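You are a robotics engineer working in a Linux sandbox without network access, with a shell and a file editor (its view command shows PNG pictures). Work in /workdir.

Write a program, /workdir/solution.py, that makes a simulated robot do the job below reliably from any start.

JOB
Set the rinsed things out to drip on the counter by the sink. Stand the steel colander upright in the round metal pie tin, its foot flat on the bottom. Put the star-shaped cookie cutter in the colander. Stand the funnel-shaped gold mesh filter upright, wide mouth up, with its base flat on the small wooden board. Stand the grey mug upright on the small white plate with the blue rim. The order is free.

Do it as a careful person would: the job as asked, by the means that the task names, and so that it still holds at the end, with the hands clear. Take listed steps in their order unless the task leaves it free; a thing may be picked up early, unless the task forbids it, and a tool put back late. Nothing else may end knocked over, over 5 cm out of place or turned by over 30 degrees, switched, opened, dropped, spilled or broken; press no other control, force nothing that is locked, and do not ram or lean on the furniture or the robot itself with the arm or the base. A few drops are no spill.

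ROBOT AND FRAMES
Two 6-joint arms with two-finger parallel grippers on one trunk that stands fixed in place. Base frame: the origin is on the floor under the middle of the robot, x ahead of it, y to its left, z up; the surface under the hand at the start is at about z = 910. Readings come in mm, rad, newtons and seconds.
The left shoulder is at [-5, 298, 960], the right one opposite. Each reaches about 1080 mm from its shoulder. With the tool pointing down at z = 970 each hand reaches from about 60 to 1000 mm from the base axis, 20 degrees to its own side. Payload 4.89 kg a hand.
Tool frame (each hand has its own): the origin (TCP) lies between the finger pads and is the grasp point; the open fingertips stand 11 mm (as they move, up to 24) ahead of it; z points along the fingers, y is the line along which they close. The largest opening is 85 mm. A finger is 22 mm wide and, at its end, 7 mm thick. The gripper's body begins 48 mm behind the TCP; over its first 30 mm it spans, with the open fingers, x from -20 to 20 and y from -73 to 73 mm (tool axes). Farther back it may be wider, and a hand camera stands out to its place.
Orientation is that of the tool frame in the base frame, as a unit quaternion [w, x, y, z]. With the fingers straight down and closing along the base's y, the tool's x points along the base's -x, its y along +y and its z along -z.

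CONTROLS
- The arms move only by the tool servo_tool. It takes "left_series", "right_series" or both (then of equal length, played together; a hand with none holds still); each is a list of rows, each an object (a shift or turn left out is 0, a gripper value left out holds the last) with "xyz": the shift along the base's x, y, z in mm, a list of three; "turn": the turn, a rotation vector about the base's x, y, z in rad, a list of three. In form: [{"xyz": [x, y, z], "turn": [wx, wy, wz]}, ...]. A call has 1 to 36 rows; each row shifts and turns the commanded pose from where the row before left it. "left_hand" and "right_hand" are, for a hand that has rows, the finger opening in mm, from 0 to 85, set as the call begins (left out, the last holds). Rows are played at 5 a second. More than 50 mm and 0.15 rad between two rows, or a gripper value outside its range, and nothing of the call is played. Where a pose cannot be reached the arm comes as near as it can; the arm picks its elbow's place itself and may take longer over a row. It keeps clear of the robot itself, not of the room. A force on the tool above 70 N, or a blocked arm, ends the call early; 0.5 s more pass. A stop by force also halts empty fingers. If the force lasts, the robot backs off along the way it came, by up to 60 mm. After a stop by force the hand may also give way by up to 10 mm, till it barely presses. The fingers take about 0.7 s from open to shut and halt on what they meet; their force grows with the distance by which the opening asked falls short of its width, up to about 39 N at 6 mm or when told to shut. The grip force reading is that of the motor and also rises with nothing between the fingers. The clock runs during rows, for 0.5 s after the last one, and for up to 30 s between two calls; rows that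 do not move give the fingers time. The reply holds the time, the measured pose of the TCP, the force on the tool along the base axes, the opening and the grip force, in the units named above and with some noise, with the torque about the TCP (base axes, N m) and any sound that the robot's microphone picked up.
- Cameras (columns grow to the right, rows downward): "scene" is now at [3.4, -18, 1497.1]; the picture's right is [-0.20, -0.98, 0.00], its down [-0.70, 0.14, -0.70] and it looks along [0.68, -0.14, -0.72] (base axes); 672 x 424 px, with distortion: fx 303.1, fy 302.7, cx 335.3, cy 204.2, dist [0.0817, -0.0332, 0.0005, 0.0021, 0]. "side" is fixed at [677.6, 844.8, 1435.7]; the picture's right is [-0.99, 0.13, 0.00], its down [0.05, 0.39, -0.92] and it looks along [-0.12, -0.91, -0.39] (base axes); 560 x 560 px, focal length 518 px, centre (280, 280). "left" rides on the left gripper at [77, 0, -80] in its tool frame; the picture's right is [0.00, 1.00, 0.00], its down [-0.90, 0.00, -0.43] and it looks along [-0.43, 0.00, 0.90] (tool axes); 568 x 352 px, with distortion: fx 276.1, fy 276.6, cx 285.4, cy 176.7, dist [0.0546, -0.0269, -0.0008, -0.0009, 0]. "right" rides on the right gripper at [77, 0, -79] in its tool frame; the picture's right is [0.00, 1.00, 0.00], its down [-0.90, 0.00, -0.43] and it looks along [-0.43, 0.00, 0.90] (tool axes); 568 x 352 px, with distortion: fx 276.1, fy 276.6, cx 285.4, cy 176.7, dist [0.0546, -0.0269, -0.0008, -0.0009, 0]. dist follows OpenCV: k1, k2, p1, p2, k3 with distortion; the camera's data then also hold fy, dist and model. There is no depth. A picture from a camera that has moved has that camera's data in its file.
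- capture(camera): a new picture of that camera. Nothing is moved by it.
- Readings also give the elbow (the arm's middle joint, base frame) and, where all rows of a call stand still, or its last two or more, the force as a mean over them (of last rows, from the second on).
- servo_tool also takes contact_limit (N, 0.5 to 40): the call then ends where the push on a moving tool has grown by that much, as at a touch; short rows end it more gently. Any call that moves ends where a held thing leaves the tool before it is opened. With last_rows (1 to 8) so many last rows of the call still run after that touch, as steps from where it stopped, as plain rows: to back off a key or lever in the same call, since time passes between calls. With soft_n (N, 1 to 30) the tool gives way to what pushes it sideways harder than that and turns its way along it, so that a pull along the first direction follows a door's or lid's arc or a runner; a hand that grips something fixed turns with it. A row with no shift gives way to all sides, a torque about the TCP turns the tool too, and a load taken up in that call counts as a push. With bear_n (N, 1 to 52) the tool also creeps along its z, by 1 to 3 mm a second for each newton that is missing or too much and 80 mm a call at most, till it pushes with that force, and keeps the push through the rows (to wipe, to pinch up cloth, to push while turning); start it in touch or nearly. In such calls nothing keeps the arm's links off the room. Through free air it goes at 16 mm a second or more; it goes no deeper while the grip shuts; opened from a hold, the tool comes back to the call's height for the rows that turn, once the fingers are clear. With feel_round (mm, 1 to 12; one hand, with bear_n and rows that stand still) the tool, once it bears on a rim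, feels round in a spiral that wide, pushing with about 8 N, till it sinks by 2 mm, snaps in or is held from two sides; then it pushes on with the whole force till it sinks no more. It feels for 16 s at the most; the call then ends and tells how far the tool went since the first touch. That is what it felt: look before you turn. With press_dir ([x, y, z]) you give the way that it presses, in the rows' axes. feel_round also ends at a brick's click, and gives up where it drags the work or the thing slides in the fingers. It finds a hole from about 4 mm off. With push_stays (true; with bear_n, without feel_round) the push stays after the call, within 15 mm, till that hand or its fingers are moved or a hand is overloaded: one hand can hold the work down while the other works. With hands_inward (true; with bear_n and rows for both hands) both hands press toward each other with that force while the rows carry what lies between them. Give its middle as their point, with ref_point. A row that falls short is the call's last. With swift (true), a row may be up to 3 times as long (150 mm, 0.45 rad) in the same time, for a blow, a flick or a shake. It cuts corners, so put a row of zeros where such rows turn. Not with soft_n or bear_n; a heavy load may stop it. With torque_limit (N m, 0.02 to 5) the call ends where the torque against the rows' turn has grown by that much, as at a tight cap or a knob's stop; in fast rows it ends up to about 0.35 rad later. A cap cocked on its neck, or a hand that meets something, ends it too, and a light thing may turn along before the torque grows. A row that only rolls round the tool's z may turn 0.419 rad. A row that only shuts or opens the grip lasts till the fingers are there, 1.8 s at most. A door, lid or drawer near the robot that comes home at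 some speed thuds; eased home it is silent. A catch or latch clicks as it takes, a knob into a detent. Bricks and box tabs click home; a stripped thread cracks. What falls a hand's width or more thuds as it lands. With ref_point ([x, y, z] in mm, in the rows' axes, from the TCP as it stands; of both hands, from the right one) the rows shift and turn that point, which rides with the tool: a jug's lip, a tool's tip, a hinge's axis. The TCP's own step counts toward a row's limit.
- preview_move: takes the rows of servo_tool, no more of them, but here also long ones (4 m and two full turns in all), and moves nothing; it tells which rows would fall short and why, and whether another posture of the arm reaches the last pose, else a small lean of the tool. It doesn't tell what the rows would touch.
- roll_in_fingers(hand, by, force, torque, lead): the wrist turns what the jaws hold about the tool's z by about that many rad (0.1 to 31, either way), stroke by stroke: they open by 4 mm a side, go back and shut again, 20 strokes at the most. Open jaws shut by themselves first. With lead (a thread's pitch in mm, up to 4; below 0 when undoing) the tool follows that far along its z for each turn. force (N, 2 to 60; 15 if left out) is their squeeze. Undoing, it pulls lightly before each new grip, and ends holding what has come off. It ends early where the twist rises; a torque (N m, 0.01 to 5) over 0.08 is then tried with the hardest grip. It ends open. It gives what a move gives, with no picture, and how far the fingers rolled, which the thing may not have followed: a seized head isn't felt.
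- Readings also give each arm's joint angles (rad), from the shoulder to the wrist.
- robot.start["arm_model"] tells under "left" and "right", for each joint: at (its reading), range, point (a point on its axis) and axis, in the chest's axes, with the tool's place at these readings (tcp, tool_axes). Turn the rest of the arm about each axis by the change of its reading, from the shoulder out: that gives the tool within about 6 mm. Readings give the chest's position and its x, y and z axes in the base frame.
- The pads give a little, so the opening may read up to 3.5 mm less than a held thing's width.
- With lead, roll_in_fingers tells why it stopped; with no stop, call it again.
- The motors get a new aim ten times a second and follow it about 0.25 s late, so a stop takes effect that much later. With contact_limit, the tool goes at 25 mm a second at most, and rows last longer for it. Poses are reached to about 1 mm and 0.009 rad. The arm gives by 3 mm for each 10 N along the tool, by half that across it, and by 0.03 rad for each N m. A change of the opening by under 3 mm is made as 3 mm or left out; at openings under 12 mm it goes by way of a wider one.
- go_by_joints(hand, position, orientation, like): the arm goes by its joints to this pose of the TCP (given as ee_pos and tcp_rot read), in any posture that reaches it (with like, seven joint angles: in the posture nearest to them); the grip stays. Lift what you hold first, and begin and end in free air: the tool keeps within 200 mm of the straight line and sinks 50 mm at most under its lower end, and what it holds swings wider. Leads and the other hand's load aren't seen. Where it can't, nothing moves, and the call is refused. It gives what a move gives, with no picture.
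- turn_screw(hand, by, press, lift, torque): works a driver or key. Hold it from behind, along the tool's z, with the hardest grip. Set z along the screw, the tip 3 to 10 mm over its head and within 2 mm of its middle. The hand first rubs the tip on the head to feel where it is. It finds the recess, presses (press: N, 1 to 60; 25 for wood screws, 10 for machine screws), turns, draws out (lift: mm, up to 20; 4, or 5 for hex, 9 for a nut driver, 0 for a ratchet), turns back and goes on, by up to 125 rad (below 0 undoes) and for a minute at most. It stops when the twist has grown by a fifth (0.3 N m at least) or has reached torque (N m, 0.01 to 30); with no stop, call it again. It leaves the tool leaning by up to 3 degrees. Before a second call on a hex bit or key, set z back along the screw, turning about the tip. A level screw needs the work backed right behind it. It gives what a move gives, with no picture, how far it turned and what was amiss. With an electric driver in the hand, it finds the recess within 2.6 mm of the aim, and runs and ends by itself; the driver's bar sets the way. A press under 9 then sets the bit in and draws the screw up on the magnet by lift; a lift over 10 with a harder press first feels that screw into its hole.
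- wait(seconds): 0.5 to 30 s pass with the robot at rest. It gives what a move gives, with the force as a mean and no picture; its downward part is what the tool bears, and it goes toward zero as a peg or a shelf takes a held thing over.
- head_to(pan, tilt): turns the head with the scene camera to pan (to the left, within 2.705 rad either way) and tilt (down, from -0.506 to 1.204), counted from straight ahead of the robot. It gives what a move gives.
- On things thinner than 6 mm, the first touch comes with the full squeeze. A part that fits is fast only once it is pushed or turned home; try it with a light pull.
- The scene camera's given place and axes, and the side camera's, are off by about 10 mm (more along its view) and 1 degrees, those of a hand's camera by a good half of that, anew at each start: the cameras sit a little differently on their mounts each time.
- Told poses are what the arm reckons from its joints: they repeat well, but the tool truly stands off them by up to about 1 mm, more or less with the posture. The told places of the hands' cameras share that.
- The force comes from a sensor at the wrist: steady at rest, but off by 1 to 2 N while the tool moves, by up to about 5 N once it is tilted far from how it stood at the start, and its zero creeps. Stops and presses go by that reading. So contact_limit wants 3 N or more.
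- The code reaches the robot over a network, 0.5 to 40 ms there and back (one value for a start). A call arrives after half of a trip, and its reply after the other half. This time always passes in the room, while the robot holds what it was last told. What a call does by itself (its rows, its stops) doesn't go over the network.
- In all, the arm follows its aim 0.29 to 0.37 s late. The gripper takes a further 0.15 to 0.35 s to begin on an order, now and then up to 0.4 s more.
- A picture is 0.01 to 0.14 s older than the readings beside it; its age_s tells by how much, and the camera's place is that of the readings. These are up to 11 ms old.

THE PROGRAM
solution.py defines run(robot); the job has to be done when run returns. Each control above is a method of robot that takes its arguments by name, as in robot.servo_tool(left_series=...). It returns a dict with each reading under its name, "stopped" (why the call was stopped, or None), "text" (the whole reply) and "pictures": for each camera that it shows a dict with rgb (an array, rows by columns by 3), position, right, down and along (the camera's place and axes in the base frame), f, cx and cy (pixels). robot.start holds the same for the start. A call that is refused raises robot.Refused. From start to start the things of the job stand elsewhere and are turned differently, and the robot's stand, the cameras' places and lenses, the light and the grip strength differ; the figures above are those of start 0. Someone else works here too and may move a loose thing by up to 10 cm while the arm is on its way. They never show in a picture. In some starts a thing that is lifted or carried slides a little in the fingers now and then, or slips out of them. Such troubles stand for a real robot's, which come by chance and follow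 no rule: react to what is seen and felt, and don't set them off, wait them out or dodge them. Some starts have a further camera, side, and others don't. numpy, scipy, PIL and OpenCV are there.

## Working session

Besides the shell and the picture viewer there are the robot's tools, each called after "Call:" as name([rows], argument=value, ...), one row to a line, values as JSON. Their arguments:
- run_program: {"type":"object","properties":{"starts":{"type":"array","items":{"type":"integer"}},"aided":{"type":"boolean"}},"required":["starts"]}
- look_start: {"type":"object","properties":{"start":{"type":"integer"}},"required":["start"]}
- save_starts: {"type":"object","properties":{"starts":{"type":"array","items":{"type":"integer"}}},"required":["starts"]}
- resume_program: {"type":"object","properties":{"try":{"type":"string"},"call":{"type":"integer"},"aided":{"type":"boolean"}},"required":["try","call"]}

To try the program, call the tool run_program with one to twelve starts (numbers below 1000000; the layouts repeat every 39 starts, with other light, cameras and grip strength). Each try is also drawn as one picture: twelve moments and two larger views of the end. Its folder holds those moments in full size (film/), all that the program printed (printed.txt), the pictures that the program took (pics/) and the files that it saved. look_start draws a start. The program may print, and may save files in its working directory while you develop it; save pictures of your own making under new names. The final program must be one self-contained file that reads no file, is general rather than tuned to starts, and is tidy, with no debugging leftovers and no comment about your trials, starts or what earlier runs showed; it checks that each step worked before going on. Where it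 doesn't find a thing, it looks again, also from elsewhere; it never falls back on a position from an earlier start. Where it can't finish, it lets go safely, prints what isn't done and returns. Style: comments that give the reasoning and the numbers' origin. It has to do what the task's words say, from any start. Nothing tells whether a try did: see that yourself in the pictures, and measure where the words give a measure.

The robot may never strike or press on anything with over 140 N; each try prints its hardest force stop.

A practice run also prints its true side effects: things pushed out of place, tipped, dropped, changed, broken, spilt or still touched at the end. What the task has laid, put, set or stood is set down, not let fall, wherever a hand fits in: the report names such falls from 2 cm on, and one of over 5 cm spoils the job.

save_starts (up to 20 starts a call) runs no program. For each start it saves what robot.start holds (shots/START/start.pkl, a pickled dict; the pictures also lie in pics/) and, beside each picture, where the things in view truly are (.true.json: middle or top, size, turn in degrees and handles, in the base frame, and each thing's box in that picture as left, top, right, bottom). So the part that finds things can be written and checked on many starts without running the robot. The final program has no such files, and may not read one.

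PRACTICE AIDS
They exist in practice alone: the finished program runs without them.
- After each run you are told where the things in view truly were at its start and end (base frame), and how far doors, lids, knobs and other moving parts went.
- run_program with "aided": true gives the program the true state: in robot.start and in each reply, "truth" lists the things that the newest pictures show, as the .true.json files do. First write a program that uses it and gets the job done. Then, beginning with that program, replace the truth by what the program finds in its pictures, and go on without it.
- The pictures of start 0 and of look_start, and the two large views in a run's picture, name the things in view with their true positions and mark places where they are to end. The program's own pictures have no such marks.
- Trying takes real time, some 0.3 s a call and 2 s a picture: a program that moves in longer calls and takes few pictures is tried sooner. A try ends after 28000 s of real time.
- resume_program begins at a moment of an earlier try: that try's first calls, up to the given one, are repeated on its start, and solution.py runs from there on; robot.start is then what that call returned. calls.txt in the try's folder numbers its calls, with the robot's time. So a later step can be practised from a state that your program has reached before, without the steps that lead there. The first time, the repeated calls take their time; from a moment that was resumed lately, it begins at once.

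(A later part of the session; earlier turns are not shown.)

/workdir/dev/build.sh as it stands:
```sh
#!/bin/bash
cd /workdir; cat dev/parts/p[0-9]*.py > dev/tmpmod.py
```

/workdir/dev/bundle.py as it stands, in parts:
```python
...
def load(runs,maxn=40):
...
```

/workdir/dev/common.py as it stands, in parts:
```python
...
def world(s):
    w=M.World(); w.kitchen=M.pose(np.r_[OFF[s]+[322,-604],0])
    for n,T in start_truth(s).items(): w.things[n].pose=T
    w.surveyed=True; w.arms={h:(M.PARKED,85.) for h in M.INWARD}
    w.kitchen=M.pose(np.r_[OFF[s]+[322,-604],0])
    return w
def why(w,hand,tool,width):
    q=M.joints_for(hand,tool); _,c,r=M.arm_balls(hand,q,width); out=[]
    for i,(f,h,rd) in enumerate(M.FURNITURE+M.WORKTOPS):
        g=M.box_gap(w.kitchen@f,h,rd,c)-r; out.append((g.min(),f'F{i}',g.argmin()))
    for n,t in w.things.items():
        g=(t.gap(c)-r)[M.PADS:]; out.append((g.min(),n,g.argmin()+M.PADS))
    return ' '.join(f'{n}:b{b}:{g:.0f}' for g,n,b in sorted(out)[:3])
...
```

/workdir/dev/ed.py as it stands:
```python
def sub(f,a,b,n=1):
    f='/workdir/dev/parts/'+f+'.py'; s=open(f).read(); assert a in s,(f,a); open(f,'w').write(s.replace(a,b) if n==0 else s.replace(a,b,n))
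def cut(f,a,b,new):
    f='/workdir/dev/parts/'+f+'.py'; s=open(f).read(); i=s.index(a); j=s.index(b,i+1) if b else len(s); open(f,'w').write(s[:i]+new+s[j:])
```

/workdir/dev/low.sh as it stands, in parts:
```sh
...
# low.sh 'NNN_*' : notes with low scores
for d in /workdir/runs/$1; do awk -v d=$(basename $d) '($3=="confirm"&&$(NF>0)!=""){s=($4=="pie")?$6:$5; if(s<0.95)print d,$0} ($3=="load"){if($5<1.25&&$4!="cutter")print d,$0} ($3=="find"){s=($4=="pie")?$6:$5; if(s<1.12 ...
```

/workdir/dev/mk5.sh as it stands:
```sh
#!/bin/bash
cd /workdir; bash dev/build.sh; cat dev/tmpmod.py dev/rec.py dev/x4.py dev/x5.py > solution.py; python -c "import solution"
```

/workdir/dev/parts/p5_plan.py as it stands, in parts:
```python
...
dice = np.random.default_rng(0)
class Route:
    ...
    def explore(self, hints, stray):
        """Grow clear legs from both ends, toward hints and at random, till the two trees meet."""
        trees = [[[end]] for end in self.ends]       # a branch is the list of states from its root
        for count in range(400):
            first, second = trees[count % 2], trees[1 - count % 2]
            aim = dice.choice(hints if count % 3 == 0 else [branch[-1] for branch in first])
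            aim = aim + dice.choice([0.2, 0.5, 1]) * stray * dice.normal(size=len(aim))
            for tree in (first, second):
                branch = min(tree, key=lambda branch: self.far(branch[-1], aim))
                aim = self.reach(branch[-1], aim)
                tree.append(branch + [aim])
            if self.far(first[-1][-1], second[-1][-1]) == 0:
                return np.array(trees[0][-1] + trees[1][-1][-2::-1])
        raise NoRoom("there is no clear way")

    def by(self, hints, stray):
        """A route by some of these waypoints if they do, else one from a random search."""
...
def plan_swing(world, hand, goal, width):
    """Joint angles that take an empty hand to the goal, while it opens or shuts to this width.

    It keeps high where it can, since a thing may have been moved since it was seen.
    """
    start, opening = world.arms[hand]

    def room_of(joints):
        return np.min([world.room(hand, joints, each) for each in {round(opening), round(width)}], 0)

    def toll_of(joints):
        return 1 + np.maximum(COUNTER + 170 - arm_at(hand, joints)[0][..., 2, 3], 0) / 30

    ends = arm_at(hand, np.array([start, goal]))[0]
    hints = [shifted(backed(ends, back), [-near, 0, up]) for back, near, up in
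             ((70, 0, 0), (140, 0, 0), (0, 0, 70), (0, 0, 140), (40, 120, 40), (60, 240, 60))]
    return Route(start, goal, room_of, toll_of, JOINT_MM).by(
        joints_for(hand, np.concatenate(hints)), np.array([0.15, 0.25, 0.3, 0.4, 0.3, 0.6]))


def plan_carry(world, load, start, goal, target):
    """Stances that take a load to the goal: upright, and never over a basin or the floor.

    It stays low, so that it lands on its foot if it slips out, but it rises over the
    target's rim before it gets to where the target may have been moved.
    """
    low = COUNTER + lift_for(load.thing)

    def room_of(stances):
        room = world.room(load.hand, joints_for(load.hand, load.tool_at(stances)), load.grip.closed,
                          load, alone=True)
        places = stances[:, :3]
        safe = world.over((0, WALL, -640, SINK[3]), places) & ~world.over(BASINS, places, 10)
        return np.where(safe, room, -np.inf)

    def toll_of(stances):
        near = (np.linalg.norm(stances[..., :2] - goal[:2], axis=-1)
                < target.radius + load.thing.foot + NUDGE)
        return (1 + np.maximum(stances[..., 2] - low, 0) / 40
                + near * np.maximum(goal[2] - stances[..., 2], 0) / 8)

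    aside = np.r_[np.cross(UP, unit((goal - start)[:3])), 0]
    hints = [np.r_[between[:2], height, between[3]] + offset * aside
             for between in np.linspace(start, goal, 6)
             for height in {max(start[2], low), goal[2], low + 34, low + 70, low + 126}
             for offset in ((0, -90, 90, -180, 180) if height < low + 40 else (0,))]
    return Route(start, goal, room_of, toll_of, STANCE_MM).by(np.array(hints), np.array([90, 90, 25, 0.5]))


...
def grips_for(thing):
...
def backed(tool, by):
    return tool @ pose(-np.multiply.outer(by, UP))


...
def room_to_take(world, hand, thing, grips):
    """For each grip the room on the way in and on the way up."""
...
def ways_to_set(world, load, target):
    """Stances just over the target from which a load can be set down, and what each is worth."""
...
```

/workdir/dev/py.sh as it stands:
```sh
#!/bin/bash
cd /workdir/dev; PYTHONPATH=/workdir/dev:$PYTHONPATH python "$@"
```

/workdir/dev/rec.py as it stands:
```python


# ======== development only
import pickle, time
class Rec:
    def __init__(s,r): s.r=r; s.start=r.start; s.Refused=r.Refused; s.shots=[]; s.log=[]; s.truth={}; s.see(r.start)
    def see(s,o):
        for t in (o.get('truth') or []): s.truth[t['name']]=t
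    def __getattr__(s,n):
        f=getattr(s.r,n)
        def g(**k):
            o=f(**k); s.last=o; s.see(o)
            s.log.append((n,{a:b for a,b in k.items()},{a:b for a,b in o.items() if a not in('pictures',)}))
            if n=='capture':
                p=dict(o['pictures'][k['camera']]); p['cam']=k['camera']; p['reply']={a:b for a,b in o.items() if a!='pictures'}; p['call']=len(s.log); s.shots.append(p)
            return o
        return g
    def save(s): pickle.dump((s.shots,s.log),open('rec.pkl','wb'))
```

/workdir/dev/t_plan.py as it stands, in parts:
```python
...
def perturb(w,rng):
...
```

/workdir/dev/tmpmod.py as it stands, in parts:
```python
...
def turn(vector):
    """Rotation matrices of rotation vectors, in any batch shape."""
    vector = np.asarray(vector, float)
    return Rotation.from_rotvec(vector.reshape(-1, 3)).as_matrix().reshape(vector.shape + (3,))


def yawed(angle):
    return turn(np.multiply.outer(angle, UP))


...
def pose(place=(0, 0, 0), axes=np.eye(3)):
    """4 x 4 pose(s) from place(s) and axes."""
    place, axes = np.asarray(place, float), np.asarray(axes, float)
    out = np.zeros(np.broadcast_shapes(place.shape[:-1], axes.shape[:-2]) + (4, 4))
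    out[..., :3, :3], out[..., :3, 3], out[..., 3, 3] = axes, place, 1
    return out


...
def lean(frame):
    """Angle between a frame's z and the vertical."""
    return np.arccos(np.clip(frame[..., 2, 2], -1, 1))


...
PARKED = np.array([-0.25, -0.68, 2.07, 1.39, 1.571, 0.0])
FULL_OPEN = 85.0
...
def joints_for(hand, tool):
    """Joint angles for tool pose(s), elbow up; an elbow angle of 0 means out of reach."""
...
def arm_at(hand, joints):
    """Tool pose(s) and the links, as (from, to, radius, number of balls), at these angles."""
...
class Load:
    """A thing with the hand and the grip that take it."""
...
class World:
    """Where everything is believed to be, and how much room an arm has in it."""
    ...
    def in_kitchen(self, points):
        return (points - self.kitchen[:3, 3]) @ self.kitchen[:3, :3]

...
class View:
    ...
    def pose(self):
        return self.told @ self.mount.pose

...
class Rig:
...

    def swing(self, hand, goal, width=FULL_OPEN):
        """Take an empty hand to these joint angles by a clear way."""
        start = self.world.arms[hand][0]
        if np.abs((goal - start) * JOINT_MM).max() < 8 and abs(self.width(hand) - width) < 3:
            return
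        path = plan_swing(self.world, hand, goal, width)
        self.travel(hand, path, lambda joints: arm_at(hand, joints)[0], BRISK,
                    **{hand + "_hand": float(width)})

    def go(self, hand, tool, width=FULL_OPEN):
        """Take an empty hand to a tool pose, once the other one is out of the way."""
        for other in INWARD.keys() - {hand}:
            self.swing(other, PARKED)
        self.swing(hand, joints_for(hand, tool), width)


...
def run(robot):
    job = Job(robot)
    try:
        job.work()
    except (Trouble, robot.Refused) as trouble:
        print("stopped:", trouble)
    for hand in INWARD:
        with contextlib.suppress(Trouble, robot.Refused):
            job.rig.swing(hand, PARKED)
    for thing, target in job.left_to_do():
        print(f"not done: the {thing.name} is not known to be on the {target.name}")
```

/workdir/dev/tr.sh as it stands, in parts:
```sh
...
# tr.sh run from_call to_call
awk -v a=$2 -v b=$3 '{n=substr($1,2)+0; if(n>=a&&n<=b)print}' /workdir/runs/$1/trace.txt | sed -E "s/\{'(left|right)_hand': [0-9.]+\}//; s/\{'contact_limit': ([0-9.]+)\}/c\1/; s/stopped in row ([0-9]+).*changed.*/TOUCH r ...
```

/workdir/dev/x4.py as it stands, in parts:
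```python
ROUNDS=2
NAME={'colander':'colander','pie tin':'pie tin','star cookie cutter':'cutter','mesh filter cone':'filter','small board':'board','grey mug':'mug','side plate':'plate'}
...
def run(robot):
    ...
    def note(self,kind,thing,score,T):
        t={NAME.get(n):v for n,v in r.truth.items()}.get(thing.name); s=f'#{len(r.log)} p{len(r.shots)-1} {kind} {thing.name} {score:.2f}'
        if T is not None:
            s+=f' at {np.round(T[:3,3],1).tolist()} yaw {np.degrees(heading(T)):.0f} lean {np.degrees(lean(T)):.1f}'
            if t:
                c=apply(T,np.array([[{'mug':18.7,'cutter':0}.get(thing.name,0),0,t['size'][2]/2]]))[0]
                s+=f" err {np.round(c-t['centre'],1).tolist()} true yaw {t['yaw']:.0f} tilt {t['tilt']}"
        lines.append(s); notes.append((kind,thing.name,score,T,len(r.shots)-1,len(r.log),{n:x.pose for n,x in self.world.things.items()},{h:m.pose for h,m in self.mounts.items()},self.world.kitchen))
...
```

```bash
cd /workdir/dev && cat > t_hard.py <<'E'
from common import *
res=[]
for f in sorted(glob.glob('hard/*.pkl'))[eval('slice('+sys.argv[1]+')')]:
    K,P,arms,hand,goal,width,ok,t=pickle.load(open(f,'rb')); w=M.World(); w.kitchen=K; w.surveyed=True; w.arms=arms
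    for n,T in P.items(): w.things[n].pose=T
    t0=time.time()
    try: r=M.plan_swing(w,hand,goal,width); r=r[0] if isinstance(r,tuple) else r; L=np.linalg.norm(np.diff(r,axis=0)*M.JOINT_MM,axis=1).sum(); good=True
    except M.NoRoom: good=False; L=0; r=[]
    res.append((ok,t,good,time.time()-t0,L,len(r)))
    if not good: print(f,'FAIL',ok)
R=np.array(res,float); print('old ok',R[:,0].sum(),'of',len(R),'t',R[:,1].sum().round(),'| new ok',R[:,2].sum(),'t',R[:,3].sum().round(),'max',R[:,3].max().round(),'len',R[R[:,2]>0,4].mean().round(),'legs',R[R[:,2]>0,5].mean().round(1))
E
cat > /tmp/e.py <<'E'
from ed import *
sub('p5_plan','aim = aim + dice.choice([0.2, 0.5, 1]) * stray * dice.normal(size=len(aim))','aim = stray(aim, dice.choice([0.2, 0.5, 1]))')
sub('p5_plan','''    ends = arm_at(hand, np.array([start, goal]))[0]
''','''    def stray(joints, share):
        # Mostly level steps of the tool: the narrow ways lead under the wall cabinet.
        tool, step = arm_at(hand, joints)[0], share * dice.normal(size=7)
        axes = turn(0.25 * step[3:6]) @ tool[:3, :3] @ yawed(0.6 * step[6])
        return joints_for(hand, pose(tool[:3, 3] + step[:3] * [110, 110, 50], axes))

    ends = arm_at(hand, np.array([start, goal]))[0]
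''')
sub('p5_plan','''.by(
        joints_for(hand, np.concatenate(hints)), np.array([0.15, 0.25, 0.3, 0.4, 0.3, 0.6]))''','''.by(joints_for(hand, np.concatenate(hints)), stray)''')
sub('p5_plan','''.by(np.array(hints), np.array([90, 90, 25, 0.5]))''','''.by(
        np.array(hints), lambda stance, share: stance + share * dice.normal(size=4) * [90, 90, 25, 0.5])''')
E
./py.sh /tmp/e.py; bash build.sh; (./py.sh t_hard.py 0,None,2 > o1.txt 2>&1 & ./py.sh t_hard.py 1,None,2 > o2.txt 2>&1; wait); cat o1.txt o2.txt
```

```text
hard/a_19.pkl FAIL True
hard/b_39.pkl FAIL False
old ok 41.0 of 45 t 113.0 | new ok 43.0 t 82.0 max 8.0 len 1458.0 legs 3.9
hard/b_6.pkl FAIL True
old ok 42.0 of 44 t 101.0 | new ok 43.0 t 77.0 max 7.0 len 1347.0 legs 4.0
```

```bash
cd /workdir/dev && sed -i 's/for count in range(400):/for count in range(1500):/' parts/p5_plan.py; bash build.sh; (./py.sh t_hard.py 0,None,2 > o1.txt 2>&1 & ./py.sh t_hard.py 1,None,2 > o2.txt 2>&1; wait); cat o1.txt o2.txt; cat > t_z.py <<'E'
from common import *
for f in sys.argv[1:]:
    K,P,arms,hand,goal,width,ok,t=pickle.load(open(f'hard/{f}.pkl','rb')); w=M.World(); w.kitchen=K; w.surveyed=True; w.arms=arms
    for n,T in P.items(): w.things[n].pose=T
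    for wd in (width,min(width,arms[hand][1])):
      for k in range(3):
        t0=time.time()
        try: r=M.plan_swing(w,hand,goal,wd); good=len(r)
        except M.NoRoom: good=False
        print(f,arms[hand][1],wd,good,round(time.time()-t0),end=' | ')
    print()
E
timeout 400 ./py.sh t_z.py a_19 b_39 b_6
```

```text
old ok 41.0 of 45 t 113.0 | new ok 45.0 t 58.0 max 7.0 len 1394.0 legs 3.8
old ok 42.0 of 44 t 101.0 | new ok 44.0 t 56.0 max 7.0 len 1346.0 legs 4.0
a_19 44.0 30.0 4 2 | a_19 44.0 30.0 5 3 | a_19 44.0 30.0 5 3 | a_19 44.0 30.0 5 3 | a_19 44.0 30.0 4 2 | a_19 44.0 30.0 6 10 | 
b_39 30.0 85.0 5 5 | b_39 30.0 85.0 4 22 | b_39 30.0 85.0 4 9 | b_39 30.0 30.0 5 2 | b_39 30.0 30.0 5 1 | b_39 30.0 30.0 5 6 | 
b_6 44.0 30.0 5 1 | b_6 44.0 30.0 5 8 | b_6 44.0 30.0 6 7 | b_6 44.0 30.0 4 8 | b_6 44.0 30.0 4 1 | b_6 44.0 30.0 5 6 | 
```

```bash
cd /workdir/dev && cat > /tmp/e.py <<'E'
from ed import *
sub('p6_rig','''    def swing(self, hand, goal, width=FULL_OPEN):''','''    def swing(self, hand, goal, width):''')
sub('p6_rig','''    def go(self''','''    def park(self, hand):
        self.swing(hand, PARKED, self.width(hand))

    def go(self''')
sub('p6_rig','self.swing(other, PARKED)','self.park(other)')
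sub('p8_job','job.rig.swing(hand, PARKED)','job.rig.park(hand)')
E
./py.sh /tmp/e.py; bash build.sh; cat > t_z.py <<'E'
from t_plan import *
s=158; w=world(s%39); perturb(w,np.random.default_rng(s)); th=w.things['cutter']; print({n:w.in_kitchen(t.place)[:2].round().tolist() for n,t in w.things.items()})
G=M.grips_for(th)
for h in M.INWARD:
    room=M.room_to_take(w,h,th,G)
    for i in np.argsort(-room)[:4]:
        T=th.pose@G[i].tool; print(h,i,round(room[i],1),np.degrees(np.pi-M.lean(T)).round(),why(w,h,T,76.),'|',why(w,h,M.backed(T,50.),76.), M.ways_to_set(w,M.Load(th,h,G[i]),w.things['colander'])[1].max())
E
./py.sh t_z.py; ./py.sh t_plan.py "[158]"
```

```text
{'colander': [116.0, 672.0], 'pie tin': [133.0, 263.0], 'cutter': [320.0, 34.0], 'filter': [501.0, 456.0], 'board': [407.0, 196.0], 'mug': [528.0, 808.0], 'plate': [430.0, 647.0]}
left 0 -inf 0.0 colander:b62:-53 F14:b0:-46 pie tin:b32:-11 | colander:b62:-38 F14:b0:-10 pie tin:b24:11 10.200807827071795
left 1 -inf 0.0 colander:b62:-53 F14:b0:-46 pie tin:b38:-11 | colander:b62:-38 F14:b0:-10 pie tin:b24:11 10.200807827071973
left 2 -inf 0.0 colander:b62:-51 F14:b0:-42 pie tin:b32:-8 | colander:b62:-36 F14:b0:-7 pie tin:b24:15 13.327267261530686
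left 3 -inf 0.0 colander:b62:-51 F14:b0:-42 pie tin:b38:-8 | colander:b62:-36 F14:b0:-7 pie tin:b24:15 13.327267261530704
right 74 22.6 30.0 F14:b8:14 cutter:b30:24 board:b42:29 | F1:b66:30 F14:b8:57 F2:b66:57 -inf
right 23 20.8 40.0 F14:b8:13 F6:b0:21 cutter:b42:23 | pie tin:b52:27 F14:b8:52 F6:b0:52 -inf
right 72 20.3 30.0 F14:b8:9 cutter:b30:20 board:b42:24 | F1:b66:35 F14:b8:52 F6:b0:62 -inf
right 13 19.4 30.0 F14:b8:9 F6:b0:19 cutter:b42:20 | F6:b0:44 F14:b8:52 pie tin:b52:53 -inf
158 FAIL cutter | cut NONE 0s | col o44 r t17 s1 z29,62,62 y0 1s | fil o30 r t40 s3 z21,55,33 y-15 1s | mug o34 l t41 s1 z32,38,38,38 y0 1s | cut NONE 0s
```

```bash
cd /workdir/dev && bash mk5.sh; sed -i 's/^ROUNDS=2/ROUNDS=3/' x4.py; bash mk5.sh; cat > summ2.py <<'E'
import sys,re,glob
for d in sorted(glob.glob('/workdir/runs/'+sys.argv[1])):
    print(d, open(d+'/printed.txt').read()[:600])
E
ls ../runs/015_start8; head -c 600 ../runs/015_start8/printed.txt
```

```text
calls.txt
film
film.png
notes.pkl
pics
printed.txt
rec.pkl
solution.py
trace.txt
harness: cutter ref colander d 330 e -9 tilt 55 z 1038
dropped; looking again
harness: colander ref pie tin d 147 e 5 tilt 0 z 973
dropped; looking again
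harness: filter ref board d 0 e -2 tilt 0 z 942
dropped; looking again
harness: mug ref plate d 150 e -5 tilt 0 z 949
dropped; looking again
the left arm would come too near the furniture; looking again
the left arm would come too near the furniture; looking again
```

Call:
run_program(starts=[0,31,33,12,36,37], aided=true)

```text
start 0: the program ran to its end; ended at 459 s after 247 calls; force stops 0; side effects: none; picture: runs/016_start0/film.png
truly, at the start (base frame, mm): mesh filter cone middle [720.0, -169.0, 945.0], turned -91.0 degrees; small board middle [754.0, -344.0, 916.0], turned 67.0 degrees; colander middle [445.0, -13.0, 972.0], turned 51.0 degrees; pie tin middle [490.0, -370.0, 927.0], turned -90.0 degrees; star cookie cutter middle [780.0, -504.0, 920.0], turned 143.0 degrees; grey mug middle [859.0, 283.0, 969.0], turned -103.0 degrees; side plate middle [792.0, 7.0, 918.0], turned -109.0 degrees
truly, at the end (base frame, mm): mesh filter cone middle [754.0, -346.0, 957.0], turned -97.0 degrees; small board middle [754.0, -344.0, 916.0], turned 67.0 degrees; colander middle [490.0, -370.0, 976.0], turned 48.0 degrees; pie tin middle [490.0, -371.0, 927.0], turned -90.0 degrees; star cookie cutter middle [488.0, -383.0, 962.0], turned 178.0 degrees; grey mug middle [780.0, -8.0, 965.0], turned -131.0 degrees; side plate middle [792.0, 6.0, 918.0], turned -109.0 degrees; dishwasher dial middle [322.0, -385.0, 762.0], turned to -0.0 degrees (shut 0.0, open 210.0)
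truly, parts that move: dishwasher dial turns from 0 (shut) to 210 (open) degrees: -0 at the start, -0 to -0 on the way, -0 at the end; faucet spout turns from 0 (shut) to 95 (open) degrees: 0 at the start, 0 to 0 on the way, 0 at the end; cold tap turns from 0 (shut) to 80 (open) degrees: 0 at the start, 0 to 0 on the way, 0 at the end; hot tap turns from 0 (shut) to 80 (open) degrees: 0 at the start, 0 to 0 on the way, 0 at the end; sink light switch turns from -18 (shut) to 18 (open) degrees: -18 at the start, -18 to -18 on the way, -18 at the end; disposal switch turns from -18 (shut) to 18 (open) degrees: -18 at the start, -18 to -18 on the way, -18 at the end; dishwasher start button slides from 0 (shut) to 2 (open) mm: -0 at the start, -0 to -0 on the way, -0 at the end; microwave door turns from 0 (shut) to 100 (open) degrees: 0 at the start, 0 to 0 on the way, 0 at the end
harness: cutter ref colander d 330 e 5 tilt 77 z 994
dropped; looking again
harness: colander ref pie tin d 96 e 6 tilt 0 z 973
dropped; looking again
the filter is not seen where it should be; looking again
harness: filter ref board d 170 e 8 tilt 38 z 932
dropped; looking again
harness: mug ref plate d 150 e 4 tilt 0 z 947
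dropped; looking again

start 31: the program ran to its end; ended at 409 s after 232 calls; force stops 0; side effects: cutter star was dropped, not set down; star cookie cutter was let fall 12 cm into its place; picture: runs/016_start31/film.png
truly, at the start (base frame, mm): mesh filter cone middle [786.0, -186.0, 945.0], turned 28.0 degrees; small board middle [824.0, -419.0, 916.0], turned 163.0 degrees; colander middle [493.0, -35.0, 972.0], turned 122.0 degrees; pie tin middle [452.0, -389.0, 927.0], turned -6.0 degrees; star cookie cutter middle [671.0, -440.0, 920.0], turned -43.0 degrees; grey mug middle [894.0, 216.0, 969.0], turned 110.0 degrees; side plate middle [846.0, 16.0, 918.0], turned -165.0 degrees
truly, at the end (base frame, mm): mesh filter cone middle [824.0, -417.0, 957.0], turned 33.0 degrees; small board middle [824.0, -419.0, 916.0], turned 163.0 degrees; colander middle [454.0, -407.0, 976.0], turned 124.0 degrees; pie tin middle [453.0, -404.0, 927.0], turned -4.0 degrees; star cookie cutter middle [467.0, -376.0, 946.0], turned 97.0 degrees; grey mug middle [842.0, 29.0, 965.0], turned 106.0 degrees; side plate middle [846.0, 16.0, 918.0], turned -165.0 degrees; dishwasher dial middle [372.0, -385.0, 762.0], turned to -0.0 degrees (shut 0.0, open 210.0)
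truly, parts that move: dishwasher dial turns from 0 (shut) to 210 (open) degrees: -0 at the start, -0 to -0 on the way, -0 at the end; faucet spout turns from 0 (shut) to 95 (open) degrees: 0 at the start, 0 to 0 on the way, 0 at the end; cold tap turns from 0 (shut) to 80 (open) degrees: 0 at the start, 0 to 0 on the way, 0 at the end; hot tap turns from 0 (shut) to 80 (open) degrees: 0 at the start, 0 to 0 on the way, 0 at the end; sink light switch turns from -18 (shut) to 18 (open) degrees: -18 at the start, -18 to -18 on the way, -18 at the end; disposal switch turns from -18 (shut) to 18 (open) degrees: -18 at the start, -18 to -18 on the way, -18 at the end; dishwasher start button slides from 0 (shut) to 2 (open) mm: -0 at the start, -0 to -0 on the way, -0 at the end; microwave door turns from 0 (shut) to 100 (open) degrees: 0 at the start, 0 to 0 on the way, 0 at the end
harness: cutter ref colander d 93 e -0 tilt 0 z 1065
dropped; looking again
harness: colander ref pie tin d 148 e -2 tilt 0 z 971
dropped; looking again
harness: filter ref board d 0 e 6 tilt 0 z 943
dropped; looking again
harness: mug ref plate d 46 e -0 tilt 0 z 947
dropped; looking again

start 33: the program ran to its end; ended at 455 s after 242 calls; force stops 0; side effects: filter cone tipped; cutter star was dropped, not set down; star cookie cutter was let fall 12 cm into its place; picture: runs/016_start33/film.png
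truly, at the start (base frame, mm): mesh filter cone middle [703.0, -271.0, 945.0], turned -73.0 degrees; small board middle [788.0, -474.0, 916.0], turned -69.0 degrees; colander middle [429.0, -75.0, 972.0], turned 73.0 degrees; pie tin middle [440.0, -397.0, 927.0], turned 1.0 degrees; star cookie cutter middle [556.0, -597.0, 920.0], turned -52.0 degrees; grey mug middle [852.0, 196.0, 969.0], turned -107.0 degrees; side plate middle [767.0, -8.0, 918.0], turned 163.0 degrees
truly, at the end (base frame, mm): mesh filter cone middle [697.0, -276.0, 945.0], turned -101.0 degrees; small board middle [788.0, -474.0, 916.0], turned -69.0 degrees; colander middle [436.0, -401.0, 976.0], turned 89.0 degrees; pie tin middle [440.0, -397.0, 927.0], turned 1.0 degrees; star cookie cutter middle [460.0, -419.0, 946.0], turned -24.0 degrees; grey mug middle [749.0, -13.0, 965.0], turned -168.0 degrees; side plate middle [767.0, -9.0, 918.0], turned 163.0 degrees; dishwasher dial middle [322.0, -435.0, 762.0], turned to -0.0 degrees (shut 0.0, open 210.0)
truly, parts that move: dishwasher dial turns from 0 (shut) to 210 (open) degrees: -0 at the start, -0 to -0 on the way, -0 at the end; faucet spout turns from 0 (shut) to 95 (open) degrees: 0 at the start, 0 to 0 on the way, 0 at the end; cold tap turns from 0 (shut) to 80 (open) degrees: 0 at the start, 0 to 0 on the way, 0 at the end; hot tap turns from 0 (shut) to 80 (open) degrees: 0 at the start, 0 to 0 on the way, 0 at the end; sink light switch turns from -18 (shut) to 18 (open) degrees: -18 at the start, -18 to -18 on the way, -18 at the end; disposal switch turns from -18 (shut) to 18 (open) degrees: -18 at the start, -18 to -18 on the way, -18 at the end; dishwasher start button slides from 0 (shut) to 2 (open) mm: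 -0 at the start, -0 to -0 on the way, -0 at the end; microwave door turns from 0 (shut) to 100 (open) degrees: 0 at the start, 0 to 0 on the way, 0 at the end
harness: cutter ref colander d 46 e -4 tilt 0 z 1064
dropped; looking again
harness: colander ref pie tin d 250 e -4 tilt 40 z 973
dropped; looking again
harness: filter ref board d 170 e -2 tilt 48 z 944
dropped; looking again
no hand has room to take the filter to the board; it has to wait
harness: mug ref plate d 150 e 7 tilt 0 z 946
dropped; looking again
what the right hand held has slipped out; looking again
no hand has room to take the filter to the board; it has to wait
no hand has room to take the filter to the board; it has to wait
not done: the filter is not known to be on the board

start 12: the program ran to its end; ended at 556 s after 267 calls; force stops 0; side effects: none; picture: runs/016_start12/film.png
truly, at the start (base frame, mm): mesh filter cone middle [719.0, -152.0, 945.0], turned -8.0 degrees; small board middle [701.0, -446.0, 916.0], turned -89.0 degrees; colander middle [454.0, -87.0, 972.0], turned 176.0 degrees; pie tin middle [407.0, -359.0, 927.0], turned -6.0 degrees; star cookie cutter middle [511.0, -552.0, 920.0], turned -111.0 degrees; grey mug middle [844.0, 233.0, 969.0], turned 110.0 degrees; side plate middle [737.0, 44.0, 918.0], turned 11.0 degrees; glass cabinet right door middle [624.0, -421.0, 1677.0], turned to 0.0 degrees (shut 0.0, open 105.0)
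truly, at the end (base frame, mm): mesh filter cone middle [705.0, -445.0, 957.0], turned 2.0 degrees; small board middle [701.0, -446.0, 916.0], turned -89.0 degrees; colander middle [405.0, -360.0, 976.0], turned 174.0 degrees; pie tin middle [404.0, -358.0, 927.0], turned -8.0 degrees; star cookie cutter middle [403.0, -362.0, 946.0], turned -106.0 degrees; grey mug middle [734.0, 63.0, 965.0], turned 99.0 degrees; side plate middle [737.0, 46.0, 918.0], turned 9.0 degrees; dishwasher dial middle [322.0, -385.0, 762.0], turned to -0.0 degrees (shut 0.0, open 210.0)
truly, parts that move: glass cabinet right door turns from 0 (shut) to 105 (open) degrees: 0 at the start, 0 to 0 on the way, 0 at the end; dishwasher dial turns from 0 (shut) to 210 (open) degrees: -0 at the start, -0 to -0 on the way, -0 at the end; faucet spout turns from 0 (shut) to 95 (open) degrees: 0 at the start, 0 to 0 on the way, 0 at the end; cold tap turns from 0 (shut) to 80 (open) degrees: 0 at the start, 0 to 0 on the way, 0 at the end; hot tap turns from 0 (shut) to 80 (open) degrees: 0 at the start, 0 to 0 on the way, 0 at the end; sink light switch turns from -18 (shut) to 18 (open) degrees: -18 at the start, -18 to -18 on the way, -18 at the end; disposal switch turns from -18 (shut) to 18 (open) degrees: -18 at the start, -18 to -18 on the way, -18 at the end; dishwasher start button slides from 0 (shut) to 2 (open) mm: -0 at the start, -0 to -0 on the way, -0 at the end
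harness: cutter ref pie tin d 112 e 9 tilt 0 z 995
dropped; looking again
harness: colander ref pie tin d 84 e -7 tilt 0 z 973
dropped; looking again
the colander is not seen where it should be; looking again
harness: filter ref board d 170 e 12 tilt 48 z 949
dropped; looking again
harness: mug ref plate d 97 e 8 tilt 0 z 944
dropped; looking again

start 36: the program ran to its end; ended at 517 s after 272 calls; force stops 0; side effects: none; picture: runs/016_start36/film.png
truly, at the start (base frame, mm): mesh filter cone middle [678.0, -183.0, 945.0], turned 89.0 degrees; small board middle [724.0, -395.0, 916.0], turned 41.0 degrees; colander middle [394.0, -90.0, 972.0], turned -172.0 degrees; pie tin middle [440.0, -370.0, 927.0], turned -90.0 degrees; star cookie cutter middle [436.0, -535.0, 920.0], turned 135.0 degrees; grey mug middle [794.0, 257.0, 969.0], turned 110.0 degrees; side plate middle [714.0, 36.0, 918.0], turned -1.0 degrees; glass cabinet right door middle [574.0, -421.0, 1677.0], turned to 0.0 degrees (shut 0.0, open 105.0)
truly, at the end (base frame, mm): mesh filter cone middle [724.0, -395.0, 957.0], turned 57.0 degrees; small board middle [724.0, -395.0, 916.0], turned 41.0 degrees; colander middle [438.0, -368.0, 976.0], turned -95.0 degrees; pie tin middle [439.0, -366.0, 927.0], turned -90.0 degrees; star cookie cutter middle [468.0, -377.0, 946.0], turned 1.0 degrees; grey mug middle [720.0, 53.0, 965.0], turned 71.0 degrees; side plate middle [714.0, 36.0, 918.0], turned -1.0 degrees; dishwasher dial middle [272.0, -385.0, 762.0], turned to -0.0 degrees (shut 0.0, open 210.0); microwave door middle [463.0, -754.0, 1051.0], turned to 0.0 degrees (shut 0.0, open 100.0)
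truly, parts that move: glass cabinet right door turns from 0 (shut) to 105 (open) degrees: 0 at the start, 0 to 0 on the way, 0 at the end; dishwasher dial turns from 0 (shut) to 210 (open) degrees: -0 at the start, -0 to -0 on the way, -0 at the end; microwave door turns from 0 (shut) to 100 (open) degrees: 0 at the start, 0 to 0 on the way, 0 at the end; faucet spout turns from 0 (shut) to 95 (open) degrees: 0 at the start, 0 to 0 on the way, 0 at the end; cold tap turns from 0 (shut) to 80 (open) degrees: 0 at the start, 0 to 0 on the way, 0 at the end; hot tap turns from 0 (shut) to 80 (open) degrees: 0 at the start, 0 to 0 on the way, 0 at the end; sink light switch turns from -18 (shut) to 18 (open) degrees: -18 at the start, -18 to -18 on the way, -18 at the end; disposal switch turns from -18 (shut) to 18 (open) degrees: -18 at the start, -18 to -18 on the way, -18 at the end
harness: cutter ref colander d 123 e -1 tilt 0 z 1065
dropped; looking again
the cutter is not seen where it should be; looking again
the cutter is not seen where it should be; looking again
harness: colander ref pie tin d 69 e 7 tilt 0 z 975
dropped; looking again
harness: filter ref board d 0 e 6 tilt 0 z 944
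dropped; looking again
harness: mug ref plate d 150 e 0 tilt 0 z 949
dropped; looking again

start 37: the program ran to its end; ended at 746 s after 413 calls; force stops 0; side effects: none; picture: runs/016_start37/film.png
truly, at the start (base frame, mm): mesh filter cone middle [762.0, -154.0, 945.0], turned -16.0 degrees; small board middle [848.0, -392.0, 916.0], turned -173.0 degrees; colander middle [481.0, -37.0, 972.0], turned 172.0 degrees; pie tin middle [573.0, -361.0, 927.0], turned -101.0 degrees; star cookie cutter middle [523.0, -546.0, 920.0], turned -159.0 degrees; grey mug middle [895.0, 243.0, 969.0], turned -50.0 degrees; side plate middle [765.0, 67.0, 918.0], turned 7.0 degrees
truly, at the end (base frame, mm): mesh filter cone middle [849.0, -393.0, 957.0], turned 17.0 degrees; small board middle [848.0, -392.0, 916.0], turned -173.0 degrees; colander middle [588.0, -382.0, 976.0], turned -105.0 degrees; pie tin middle [587.0, -379.0, 927.0], turned -99.0 degrees; star cookie cutter middle [564.0, -390.0, 946.0], turned 31.0 degrees; grey mug middle [770.0, 48.0, 965.0], turned -73.0 degrees; side plate middle [765.0, 67.0, 918.0], turned 7.0 degrees; dishwasher dial middle [372.0, -385.0, 762.0], turned to -0.0 degrees (shut 0.0, open 210.0)
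truly, parts that move: dishwasher dial turns from 0 (shut) to 210 (open) degrees: -0 at the start, -0 to -0 on the way, -0 at the end; faucet spout turns from 0 (shut) to 95 (open) degrees: 0 at the start, 0 to 0 on the way, 0 at the end; cold tap turns from 0 (shut) to 80 (open) degrees: 0 at the start, 0 to 0 on the way, 0 at the end; hot tap turns from 0 (shut) to 80 (open) degrees: 0 at the start, 0 to 0 on the way, 0 at the end; sink light switch turns from -18 (shut) to 18 (open) degrees: -18 at the start, -18 to -18 on the way, -18 at the end; disposal switch turns from -18 (shut) to 18 (open) degrees: -18 at the start, -18 to -18 on the way, -18 at the end; dishwasher start button slides from 0 (shut) to 2 (open) mm: -0 at the start, -0 to -0 on the way, -0 at the end; microwave door turns from 0 (shut) to 100 (open) degrees: 0 at the start, 0 to 0 on the way, 0 at the end
the cutter is not seen where it should be; looking again
harness: cutter ref colander d 330 e -1 tilt 74 z 1025
dropped; looking again
what the right hand held has slipped out; looking again
no hand has room to take the colander to the pie tin; it has to wait
harness: filter ref board d 0 e 0 tilt 0 z 942
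dropped; looking again
harness: mug ref plate d 58 e -1 tilt 0 z 949
dropped; looking again
harness: colander ref pie tin d 131 e -9 tilt 0 z 973
dropped; looking again
the colander does not come to stand on the pie tin; looking again
the colander does not come to stand on the pie tin; looking again
not done: the cutter is not known to be on the colander
```

```bash
cd /workdir/dev; grep -E "cutter|colander|pie tin|left the tool|TOUCH|changed" ../runs/016_start37/trace.txt | sed -E "s/, / /g; s/ lean 0.0//; s/ tilt 0//; s/\{'contact_limit': ([0-9.]+)\}/c\1/; s/stopped in row ([0-9]+).*changed.*/TOUCH/; s/ true yaw/ ty/" | cut -c1-130 | awk 'NR>8' | grep -v "load cutter" | head -120
```

```text
#33 p12 confirm cutter 2.68 at [560.8 -593.9 909.9] yaw 61 err [1.8 2.1 -0.1] ty -154
#57 p19 askew cutter 1.40 at [601.3 -370.7 938.9] yaw 101 lean 89.9 err [0.2 -0.6 -3.0] ty -47 tilt 90
#57 p19 find pie tin 1.74 at [572.4 -361.4 910.7] yaw -0 err [-0.6 -0.4 0.7] ty -101
#59 p20 confirm cutter 2.15 at [601.0 -371.3 942.8] yaw 113 lean 88.2 err [-0.4 -1.2 1.1] ty -47 tilt 90
#62 p21 confirm cutter 2.31 at [595.8 -372.5 943.2] yaw 109 lean 85.8 err [-5.8 -2.4 2.0] ty -47 tilt 90
#66 t137.0 r n6  -> [592.3 -381.5 992.7] F[0.5 0.6 0.3] w0.0 stopped in row 6 (right hand): the held thing left the tool; the comm
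#118 t233.5 r n16 c4.0 -> [800.6 -364.6 996.7] F[0.9 0.4 -0.6] w3.1 TOUCH
#167 t308.6 l n16 c4.0 -> [733.7 83.8 1012.5] F[0.7 0.8 -1.9] w7.1 TOUCH
#183 p68 askew cutter 1.08 at [594.9 -398.1 914.2] yaw 24 lean 3.6 err [-2.7 2.4 0.2] ty -48 tilt 180
#183 p68 find pie tin 1.69 at [572.3 -361.4 910.5] yaw -0 err [-0.7 -0.4 0.5] ty -101
#185 p69 confirm cutter 1.79 at [595.9 -398.5 913.3] yaw 24 lean 1.1 err [-2.2 2.4 -0.7] ty -48 tilt 180
#188 p70 confirm cutter 2.27 at [595.3 -398.2 913.3] yaw 23 lean 1.1 err [-2.9 2.7 -0.7] ty -48 tilt 180
#200 p76 confirm colander 1.90 at [480.3 -37.4 910.2] yaw 172 err [-0.7 -0.4 0.7] ty 172
#203 t382.4 r n21 c4.0 -> [482.3 -31.2 959.5] F[0.5 0.3 1.2] w51.7 TOUCH
#204 p77 touch cutter -0.06 at [480.1 -36.8 933.2] yaw 23 lean 1.2 err [-2.0 3.1 -0.8] ty -50 tilt 177
#207 p78 confirm cutter 1.82 at [479.7 -37.3 933.2] yaw 22 lean 1.1 err [-2.4 2.6 -0.8] ty -50 tilt 177
#210 p79 confirm colander 2.19 at [480.8 -37.7 909.9] yaw 172 err [-0.2 -0.7 0.4] ty 172
#212 p80 confirm colander 1.23 at [481.1 -37.3 909.8] yaw 172 err [0.1 -0.3 0.3] ty 172
#214 p81 load colander 3.94 at [482.5 -40.8 910.7] yaw 170 lean 0.8 err [0.1 -0.5 0.2] ty 170 tilt 1
#216 p82 load colander 4.17 at [482.3 -40.6 941.5] yaw 170 lean 0.5 err [0.2 -0.1 -0.0] ty 170
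#218 p83 load colander 4.18 at [500.8 -104.3 973.5] yaw 170 lean 0.1 err [0.7 -0.3 -0.0] ty 170
#220 p84 load colander 4.08 at [537.4 -237.3 973.1] yaw 170 lean 0.1 err [0.3 -0.2 -0.4] ty 170
#230 p87 askew colander 1.88 at [533.5 -240.2 930.4] yaw -1 lean 18.9 err [-0.4 -0.2 0.5] ty -167 tilt 19
#230 p87 handle colander 0.43 at [533.5 -240.2 930.4] yaw -166 lean 18.9 err [-0.4 -0.2 0.5] ty -167 tilt 19
#230 p87 handle colander 0.43 at [533.5 -240.2 930.4] yaw -166 lean 18.9 err [-0.4 -0.2 0.5] ty -167 tilt 19
#230 p87 find pie tin 1.19 at [584.6 -376.5 910.4] yaw -0 err [-0.4 -0.5 0.4] ty -100
#232 p88 confirm colander 1.99 at [533.7 -240.6 930.8] yaw -166 lean 19.2 err [-0.3 -0.3 0.8] ty -167 tilt 19
#234 p89 confirm colander 1.49 at [535.8 -240.9 925.1] yaw -166 lean 18.3 err [2.5 -1.5 -4.5] ty -167 tilt 19
#237 p90 load colander 3.19 at [536.7 -236.5 926.0] yaw -165 lean 16.8 err [2.8 -1.8 -5.2] ty -166 tilt 18
#239 p91 load colander 4.22 at [538.4 -235.5 973.4] yaw -166 lean 16.5 err [2.9 -1.4 -5.7] ty -166 tilt 17
#241 p92 load colander 4.11 at [536.8 -236.7 972.4] yaw -165 lean 0.2 err [2.8 0.5 -6.1] ty -165 tilt 1
#243 p93 load colander 4.47 at [560.3 -307.3 972.9] yaw -165 lean 0.2 err [2.3 -0.0 -5.6] ty -165 tilt 1
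#245 p94 load colander 4.13 at [584.1 -376.1 972.5] yaw -165 lean 0.5 err [2.4 0.4 -6.0] ty -166 tilt 1
#245 p94 confirm pie tin 1.37 at [584.8 -376.7 910.4] yaw -0 err [-0.2 -0.7 0.4] ty -100
#248 t465.5 r n21 c4.0 -> [517.0 -460.9 1014.0] F[1.1 0.0 -3.3] w5.4 TOUCH
#249 p95 load colander 4.02 at [585.8 -375.0 908.7] yaw -165 lean 0.9 err [2.3 0.2 -5.8] ty -165 tilt 1
#249 p95 touch colander -6.24 at [585.8 -375.0 908.7] yaw -165 lean 0.9 err [2.3 0.2 -5.8] ty -165 tilt 1
#249 p95 confirm pie tin 1.28 at [585.1 -376.9 910.4] yaw -0 err [0.1 -0.9 0.4] ty -100
#251 p96 load colander 3.94 at [584.4 -374.9 972.0] yaw -165 lean 0.5 err [2.7 0.6 -5.5] ty -165 tilt 1
#251 p96 find pie tin 0.94 at [586.0 -379.8 910.0] yaw -0 err [1.0 -3.8 -0.0] ty -100
#253 p97 load colander 4.46 at [560.6 -307.1 972.4] yaw -165 lean 0.1 err [2.8 -0.0 -6.1] ty -165 tilt 1
#253 p97 find pie tin 1.39 at [586.1 -377.8 909.9] yaw -0 err [1.1 -1.8 -0.1] ty -100
#255 p98 load colander 4.29 at [586.6 -378.7 972.5] yaw -165 lean 0.1 err [2.6 0.4 -6.0] ty -166 tilt 1
#255 p98 confirm pie tin 1.33 at [584.7 -376.7 909.9] yaw -0 err [-0.3 -0.7 -0.1] ty -100
#258 t482.6 r n21 c4.0 -> [516.1 -460.8 1014.6] F[0.9 0.7 -2.7] w5.4 TOUCH
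#259 p99 load colander 3.99 at [585.1 -376.0 908.5] yaw -165 lean 0.5 err [2.9 0.5 -6.0] ty -166 tilt 1
#259 p99 touch colander -5.95 at [585.1 -376.0 908.5] yaw -165 lean 0.5 err [2.9 0.5 -6.0] ty -166 tilt 1
#259 p99 confirm pie tin 1.26 at [585.1 -377.0 909.9] yaw -0 err [0.1 -1.0 -0.1] ty -100
#261 p100 load colander 3.93 at [583.7 -375.1 971.7] yaw -165 lean 0.3 err [2.9 0.2 -5.8] ty -166 tilt 1
#261 p100 find pie tin 0.94 at [585.1 -377.8 910.0] yaw -0 err [0.1 -1.8 -0.0] ty -100
#263 p101 load colander 4.45 at [561.5 -307.4 972.8] yaw -165 lean 0.1 err [2.5 0.5 -5.7] ty -166 tilt 1
#263 p101 find pie tin 1.04 at [579.9 -375.2 910.0] yaw -0 err [-5.1 0.8 0.0] ty -100
#265 p102 load colander 4.35 at [579.9 -374.8 973.4] yaw -165 lean 0.1 err [2.9 0.0 -6.1] ty -166 tilt 1
#265 p102 confirm pie tin 1.48 at [584.7 -376.6 910.0] yaw -0 err [-0.3 -0.6 0.0] ty -100
#268 t499.5 r n21 c4.0 -> [516.0 -461.1 1016.1] F[1.0 0.6 -2.4] w5.4 TOUCH
#269 p103 load colander 4.07 at [584.3 -376.8 909.0] yaw -165 lean 0.2 err [2.5 0.2 -6.5] ty -166 tilt 1
#269 p103 touch colander -5.67 at [584.3 -376.8 909.0] yaw -165 lean 0.2 err [2.5 0.2 -6.5] ty -166 tilt 1
#269 p103 confirm pie tin 1.29 at [585.2 -376.9 910.0] yaw -0 err [0.2 -0.9 0.0] ty -100
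#271 p104 load colander 3.35 at [588.0 -380.1 971.2] yaw -165 lean 2.4 err [3.3 -0.2 -6.4] ty -165 tilt 3
#273 p105 load colander 4.55 at [584.7 -376.6 973.8] yaw -165 lean 0.4 err [2.2 -0.4 -6.7] ty -165 tilt 1
#273 p105 find pie tin 1.01 at [585.7 -380.7 910.0] yaw -0 err [0.7 -4.7 0.0] ty -100
#275 p106 load colander 4.52 at [585.7 -380.2 973.5] yaw -165 lean 0.3 err [2.7 0.5 -6.0] ty -165 tilt 1
#275 p106 confirm pie tin 1.43 at [584.9 -376.9 910.0] yaw -0 err [-0.1 -0.9 0.0] ty -100
#278 t513.8 r n21 c4.0 -> [516.3 -460.9 1015.9] F[1.0 0.4 -3.0] w5.4 TOUCH
#279 p107 load colander 3.99 at [585.6 -376.1 908.2] yaw -165 lean 0.6 err [2.3 0.4 -6.3] ty -165 tilt 1
#279 p107 touch colander -6.42 at [585.6 -376.1 908.2] yaw -165 lean 0.6 err [2.3 0.4 -6.3] ty -165 tilt 1
#279 p107 confirm pie tin 1.35 at [584.9 -375.3 910.0] yaw -0 err [-0.1 0.7 0.0] ty -100
#281 p108 load colander 3.64 at [585.2 -377.9 972.6] yaw -165 lean 0.6 err [2.3 -0.3 -6.9] ty -166 tilt 2
#281 p108 find pie tin 0.95 at [585.5 -380.1 910.0] yaw -0 err [0.5 -4.1 0.0] ty -100
#283 p109 load colander 3.61 at [585.1 -380.3 970.4] yaw -164 lean 3.6 err [2.6 -0.3 -6.2] ty -165 tilt 4
#283 p109 find pie tin 0.91 at [584.3 -383.7 910.0] yaw -0 err [-0.7 -7.7 -0.0] ty -100
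#285 p110 load colander 4.28 at [561.4 -306.2 973.0] yaw -165 lean 0.3 err [3.0 0.7 -6.5] ty -165 tilt 1
#285 p110 find pie tin 1.21 at [585.0 -376.9 910.0] yaw -0 err [0.0 -0.9 0.0] ty -100
#286 p111 load colander 4.55 at [561.3 -306.2 973.0] yaw -165 lean 0.3 err [3.0 0.7 -6.5] ty -165 tilt 1
#288 p112 load colander 4.55 at [561.1 -306.2 973.0] yaw -165 lean 0.1 err [2.2 0.7 -6.5] ty -165 tilt 1
#290 p113 load colander 4.40 at [535.7 -236.0 971.8] yaw -165 lean 0.1 err [2.8 0.9 -6.7] ty -165 tilt 1
#291 p114 load colander 4.55 at [535.7 -236.0 971.8] yaw -165 lean 0.1 err [2.8 0.9 -6.7] ty -165 tilt 1
#293 t531.4 r n8 c4.0 -> [465.3 -319.3 1046.9] F[0.9 -0.4 -3.9] w5.4 TOUCH
#294 p115 load colander 4.36 at [535.8 -235.9 936.8] yaw -165 lean 0.2 err [2.6 -0.1 -6.7] ty -165 tilt 1
#294 p115 touch colander 26.77 at [535.8 -235.9 936.8] yaw -165 lean 0.2 err [2.6 -0.1 -6.7] ty -165 tilt 1
#302 p118 askew colander 1.84 at [516.6 -241.8 929.6] yaw -2 lean 18.3 err [0.1 -0.2 -0.1] ty -138 tilt 18
#302 p118 handle colander 0.60 at [516.6 -241.8 929.6] yaw -137 lean 18.3 err [0.1 -0.2 -0.1] ty -138 tilt 18
#302 p118 handle colander 0.61 at [516.6 -241.8 929.6] yaw -137 lean 18.3 err [0.1 -0.2 -0.1] ty -138 tilt 18
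#302 p118 find pie tin 1.56 at [585.2 -377.6 910.6] yaw -0 err [-0.8 -0.6 0.6] ty -100
#304 p119 confirm colander 2.36 at [517.4 -241.4 929.3] yaw -137 lean 18.3 err [0.6 -0.0 -0.3] ty -138 tilt 18
#306 p120 confirm colander 1.61 at [520.6 -242.0 923.1] yaw -137 lean 18.4 err [4.4 -0.2 -6.6] ty -138 tilt 18
#309 p121 load colander 3.11 at [521.7 -238.4 924.4] yaw -137 lean 16.5 err [4.3 -0.0 -6.7] ty -139 tilt 17
#311 p122 load colander 4.34 at [521.7 -238.1 973.0] yaw -137 lean 16.4 err [4.0 -0.1 -6.0] ty -138 tilt 16
#313 p123 load colander 4.04 at [522.1 -237.2 969.2] yaw -137 err [3.0 1.7 -7.3] ty -138
#315 p124 load colander 4.40 at [534.4 -265.3 973.0] yaw -137 err [3.4 1.7 -7.5] ty -138
#317 p125 load colander 3.89 at [585.1 -378.3 974.3] yaw -137 lean 0.3 err [3.4 1.6 -7.2] ty -138
#317 p125 confirm pie tin 1.27 at [585.4 -378.0 910.6] yaw -0 err [-0.6 -1.0 0.6] ty -100
#320 t588.8 r n21 c4.0 -> [564.4 -485.5 1013.0] F[0.7 0.2 -2.9] w5.4 TOUCH
#321 p126 load colander 3.86 at [585.6 -377.6 907.5] yaw -137 lean 0.4 err [3.5 2.0 -7.0] ty -138 tilt 1
#321 p126 touch colander -7.72 at [585.6 -377.6 907.5] yaw -137 lean 0.4 err [3.5 2.0 -7.0] ty -138 tilt 1
#321 p126 confirm pie tin 1.16 at [585.7 -377.7 910.6] yaw -0 err [-0.3 -0.7 0.6] ty -100
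#323 p127 load colander 3.02 at [591.8 -377.9 972.7] yaw -137 lean 3.4 err [3.2 1.1 -7.0] ty -138 tilt 4
#325 p128 load colander 4.43 at [586.2 -377.9 973.5] yaw -137 lean 0.2 err [3.1 1.3 -7.0] ty -138
#325 p128 find pie tin 1.02 at [585.3 -377.5 910.0] yaw -0 err [-0.7 -0.5 0.0] ty -100
#327 p129 load colander 4.54 at [585.2 -377.8 973.4] yaw -137 lean 0.1 err [3.2 1.1 -7.1] ty -138 tilt 1
#327 p129 confirm pie tin 1.47 at [585.2 -377.5 910.0] yaw -0 err [-0.8 -0.5 0.0] ty -100
#330 t603.1 r n21 c4.0 -> [562.9 -485.4 1014.9] F[0.7 0.2 -2.4] w5.4 TOUCH
#331 p130 load colander 3.72 at [585.0 -377.4 907.3] yaw -137 lean 0.2 err [3.1 1.4 -7.2] ty -138
#331 p130 touch colander -7.36 at [585.0 -377.4 907.3] yaw -137 lean 0.2 err [3.1 1.4 -7.2] ty -138
#331 p130 confirm pie tin 1.39 at [585.6 -377.4 910.0] yaw -0 err [-0.4 -0.4 0.0] ty -100
#333 p131 load colander 3.62 at [584.9 -378.0 973.4] yaw -137 lean 0.3 err [3.0 1.3 -7.1] ty -138
#333 p131 find pie tin 1.05 at [585.3 -377.4 910.0] yaw -0 err [-0.7 -0.4 0.0] ty -100
#335 p132 load colander 4.55 at [585.0 -377.2 972.1] yaw -137 lean 0.3 err [3.1 1.0 -7.4] ty -138
#335 p132 confirm pie tin 1.64 at [585.2 -377.3 910.1] yaw -0 err [-0.8 -0.3 0.1] ty -100
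#338 t615.9 r n21 c4.0 -> [563.8 -484.9 1014.9] F[0.7 0.2 -2.3] w5.4 TOUCH
#339 p133 load colander 3.83 at [585.2 -376.3 907.8] yaw -137 lean 0.6 err [2.5 1.1 -6.7] ty -138 tilt 1
#339 p133 touch colander -6.84 at [585.2 -376.3 907.8] yaw -137 lean 0.6 err [2.5 1.1 -6.7] ty -138 tilt 1
#339 p133 confirm pie tin 1.39 at [585.7 -377.5 910.1] yaw -0 err [-0.3 -0.5 0.1] ty -100
#341 p134 load colander 3.83 at [585.8 -376.6 972.0] yaw -138 lean 0.2 err [2.7 1.2 -7.5] ty -139 tilt 1
#341 p134 find pie tin 1.12 at [585.2 -377.6 910.0] yaw -0 err [-0.8 -0.6 -0.0] ty -100
#343 p135 load colander 4.55 at [585.7 -376.7 973.0] yaw -138 lean 0.2 err [2.5 1.2 -7.5] ty -139 tilt 1
#343 p135 confirm pie tin 1.55 at [585.0 -377.4 910.0] yaw -0 err [-1.0 -0.4 -0.0] ty -100
#346 t628.5 r n21 c4.0 -> [562.6 -485.1 1015.4] F[0.8 0.3 -2.6] w5.4 TOUCH
#347 p136 load colander 3.67 at [584.9 -378.1 907.2] yaw -138 lean 0.3 err [3.1 1.2 -7.3] ty -139
#347 p136 touch colander -7.43 at [584.9 -378.1 907.2] yaw -138 lean 0.3 err [3.1 1.2 -7.3] ty -139
```

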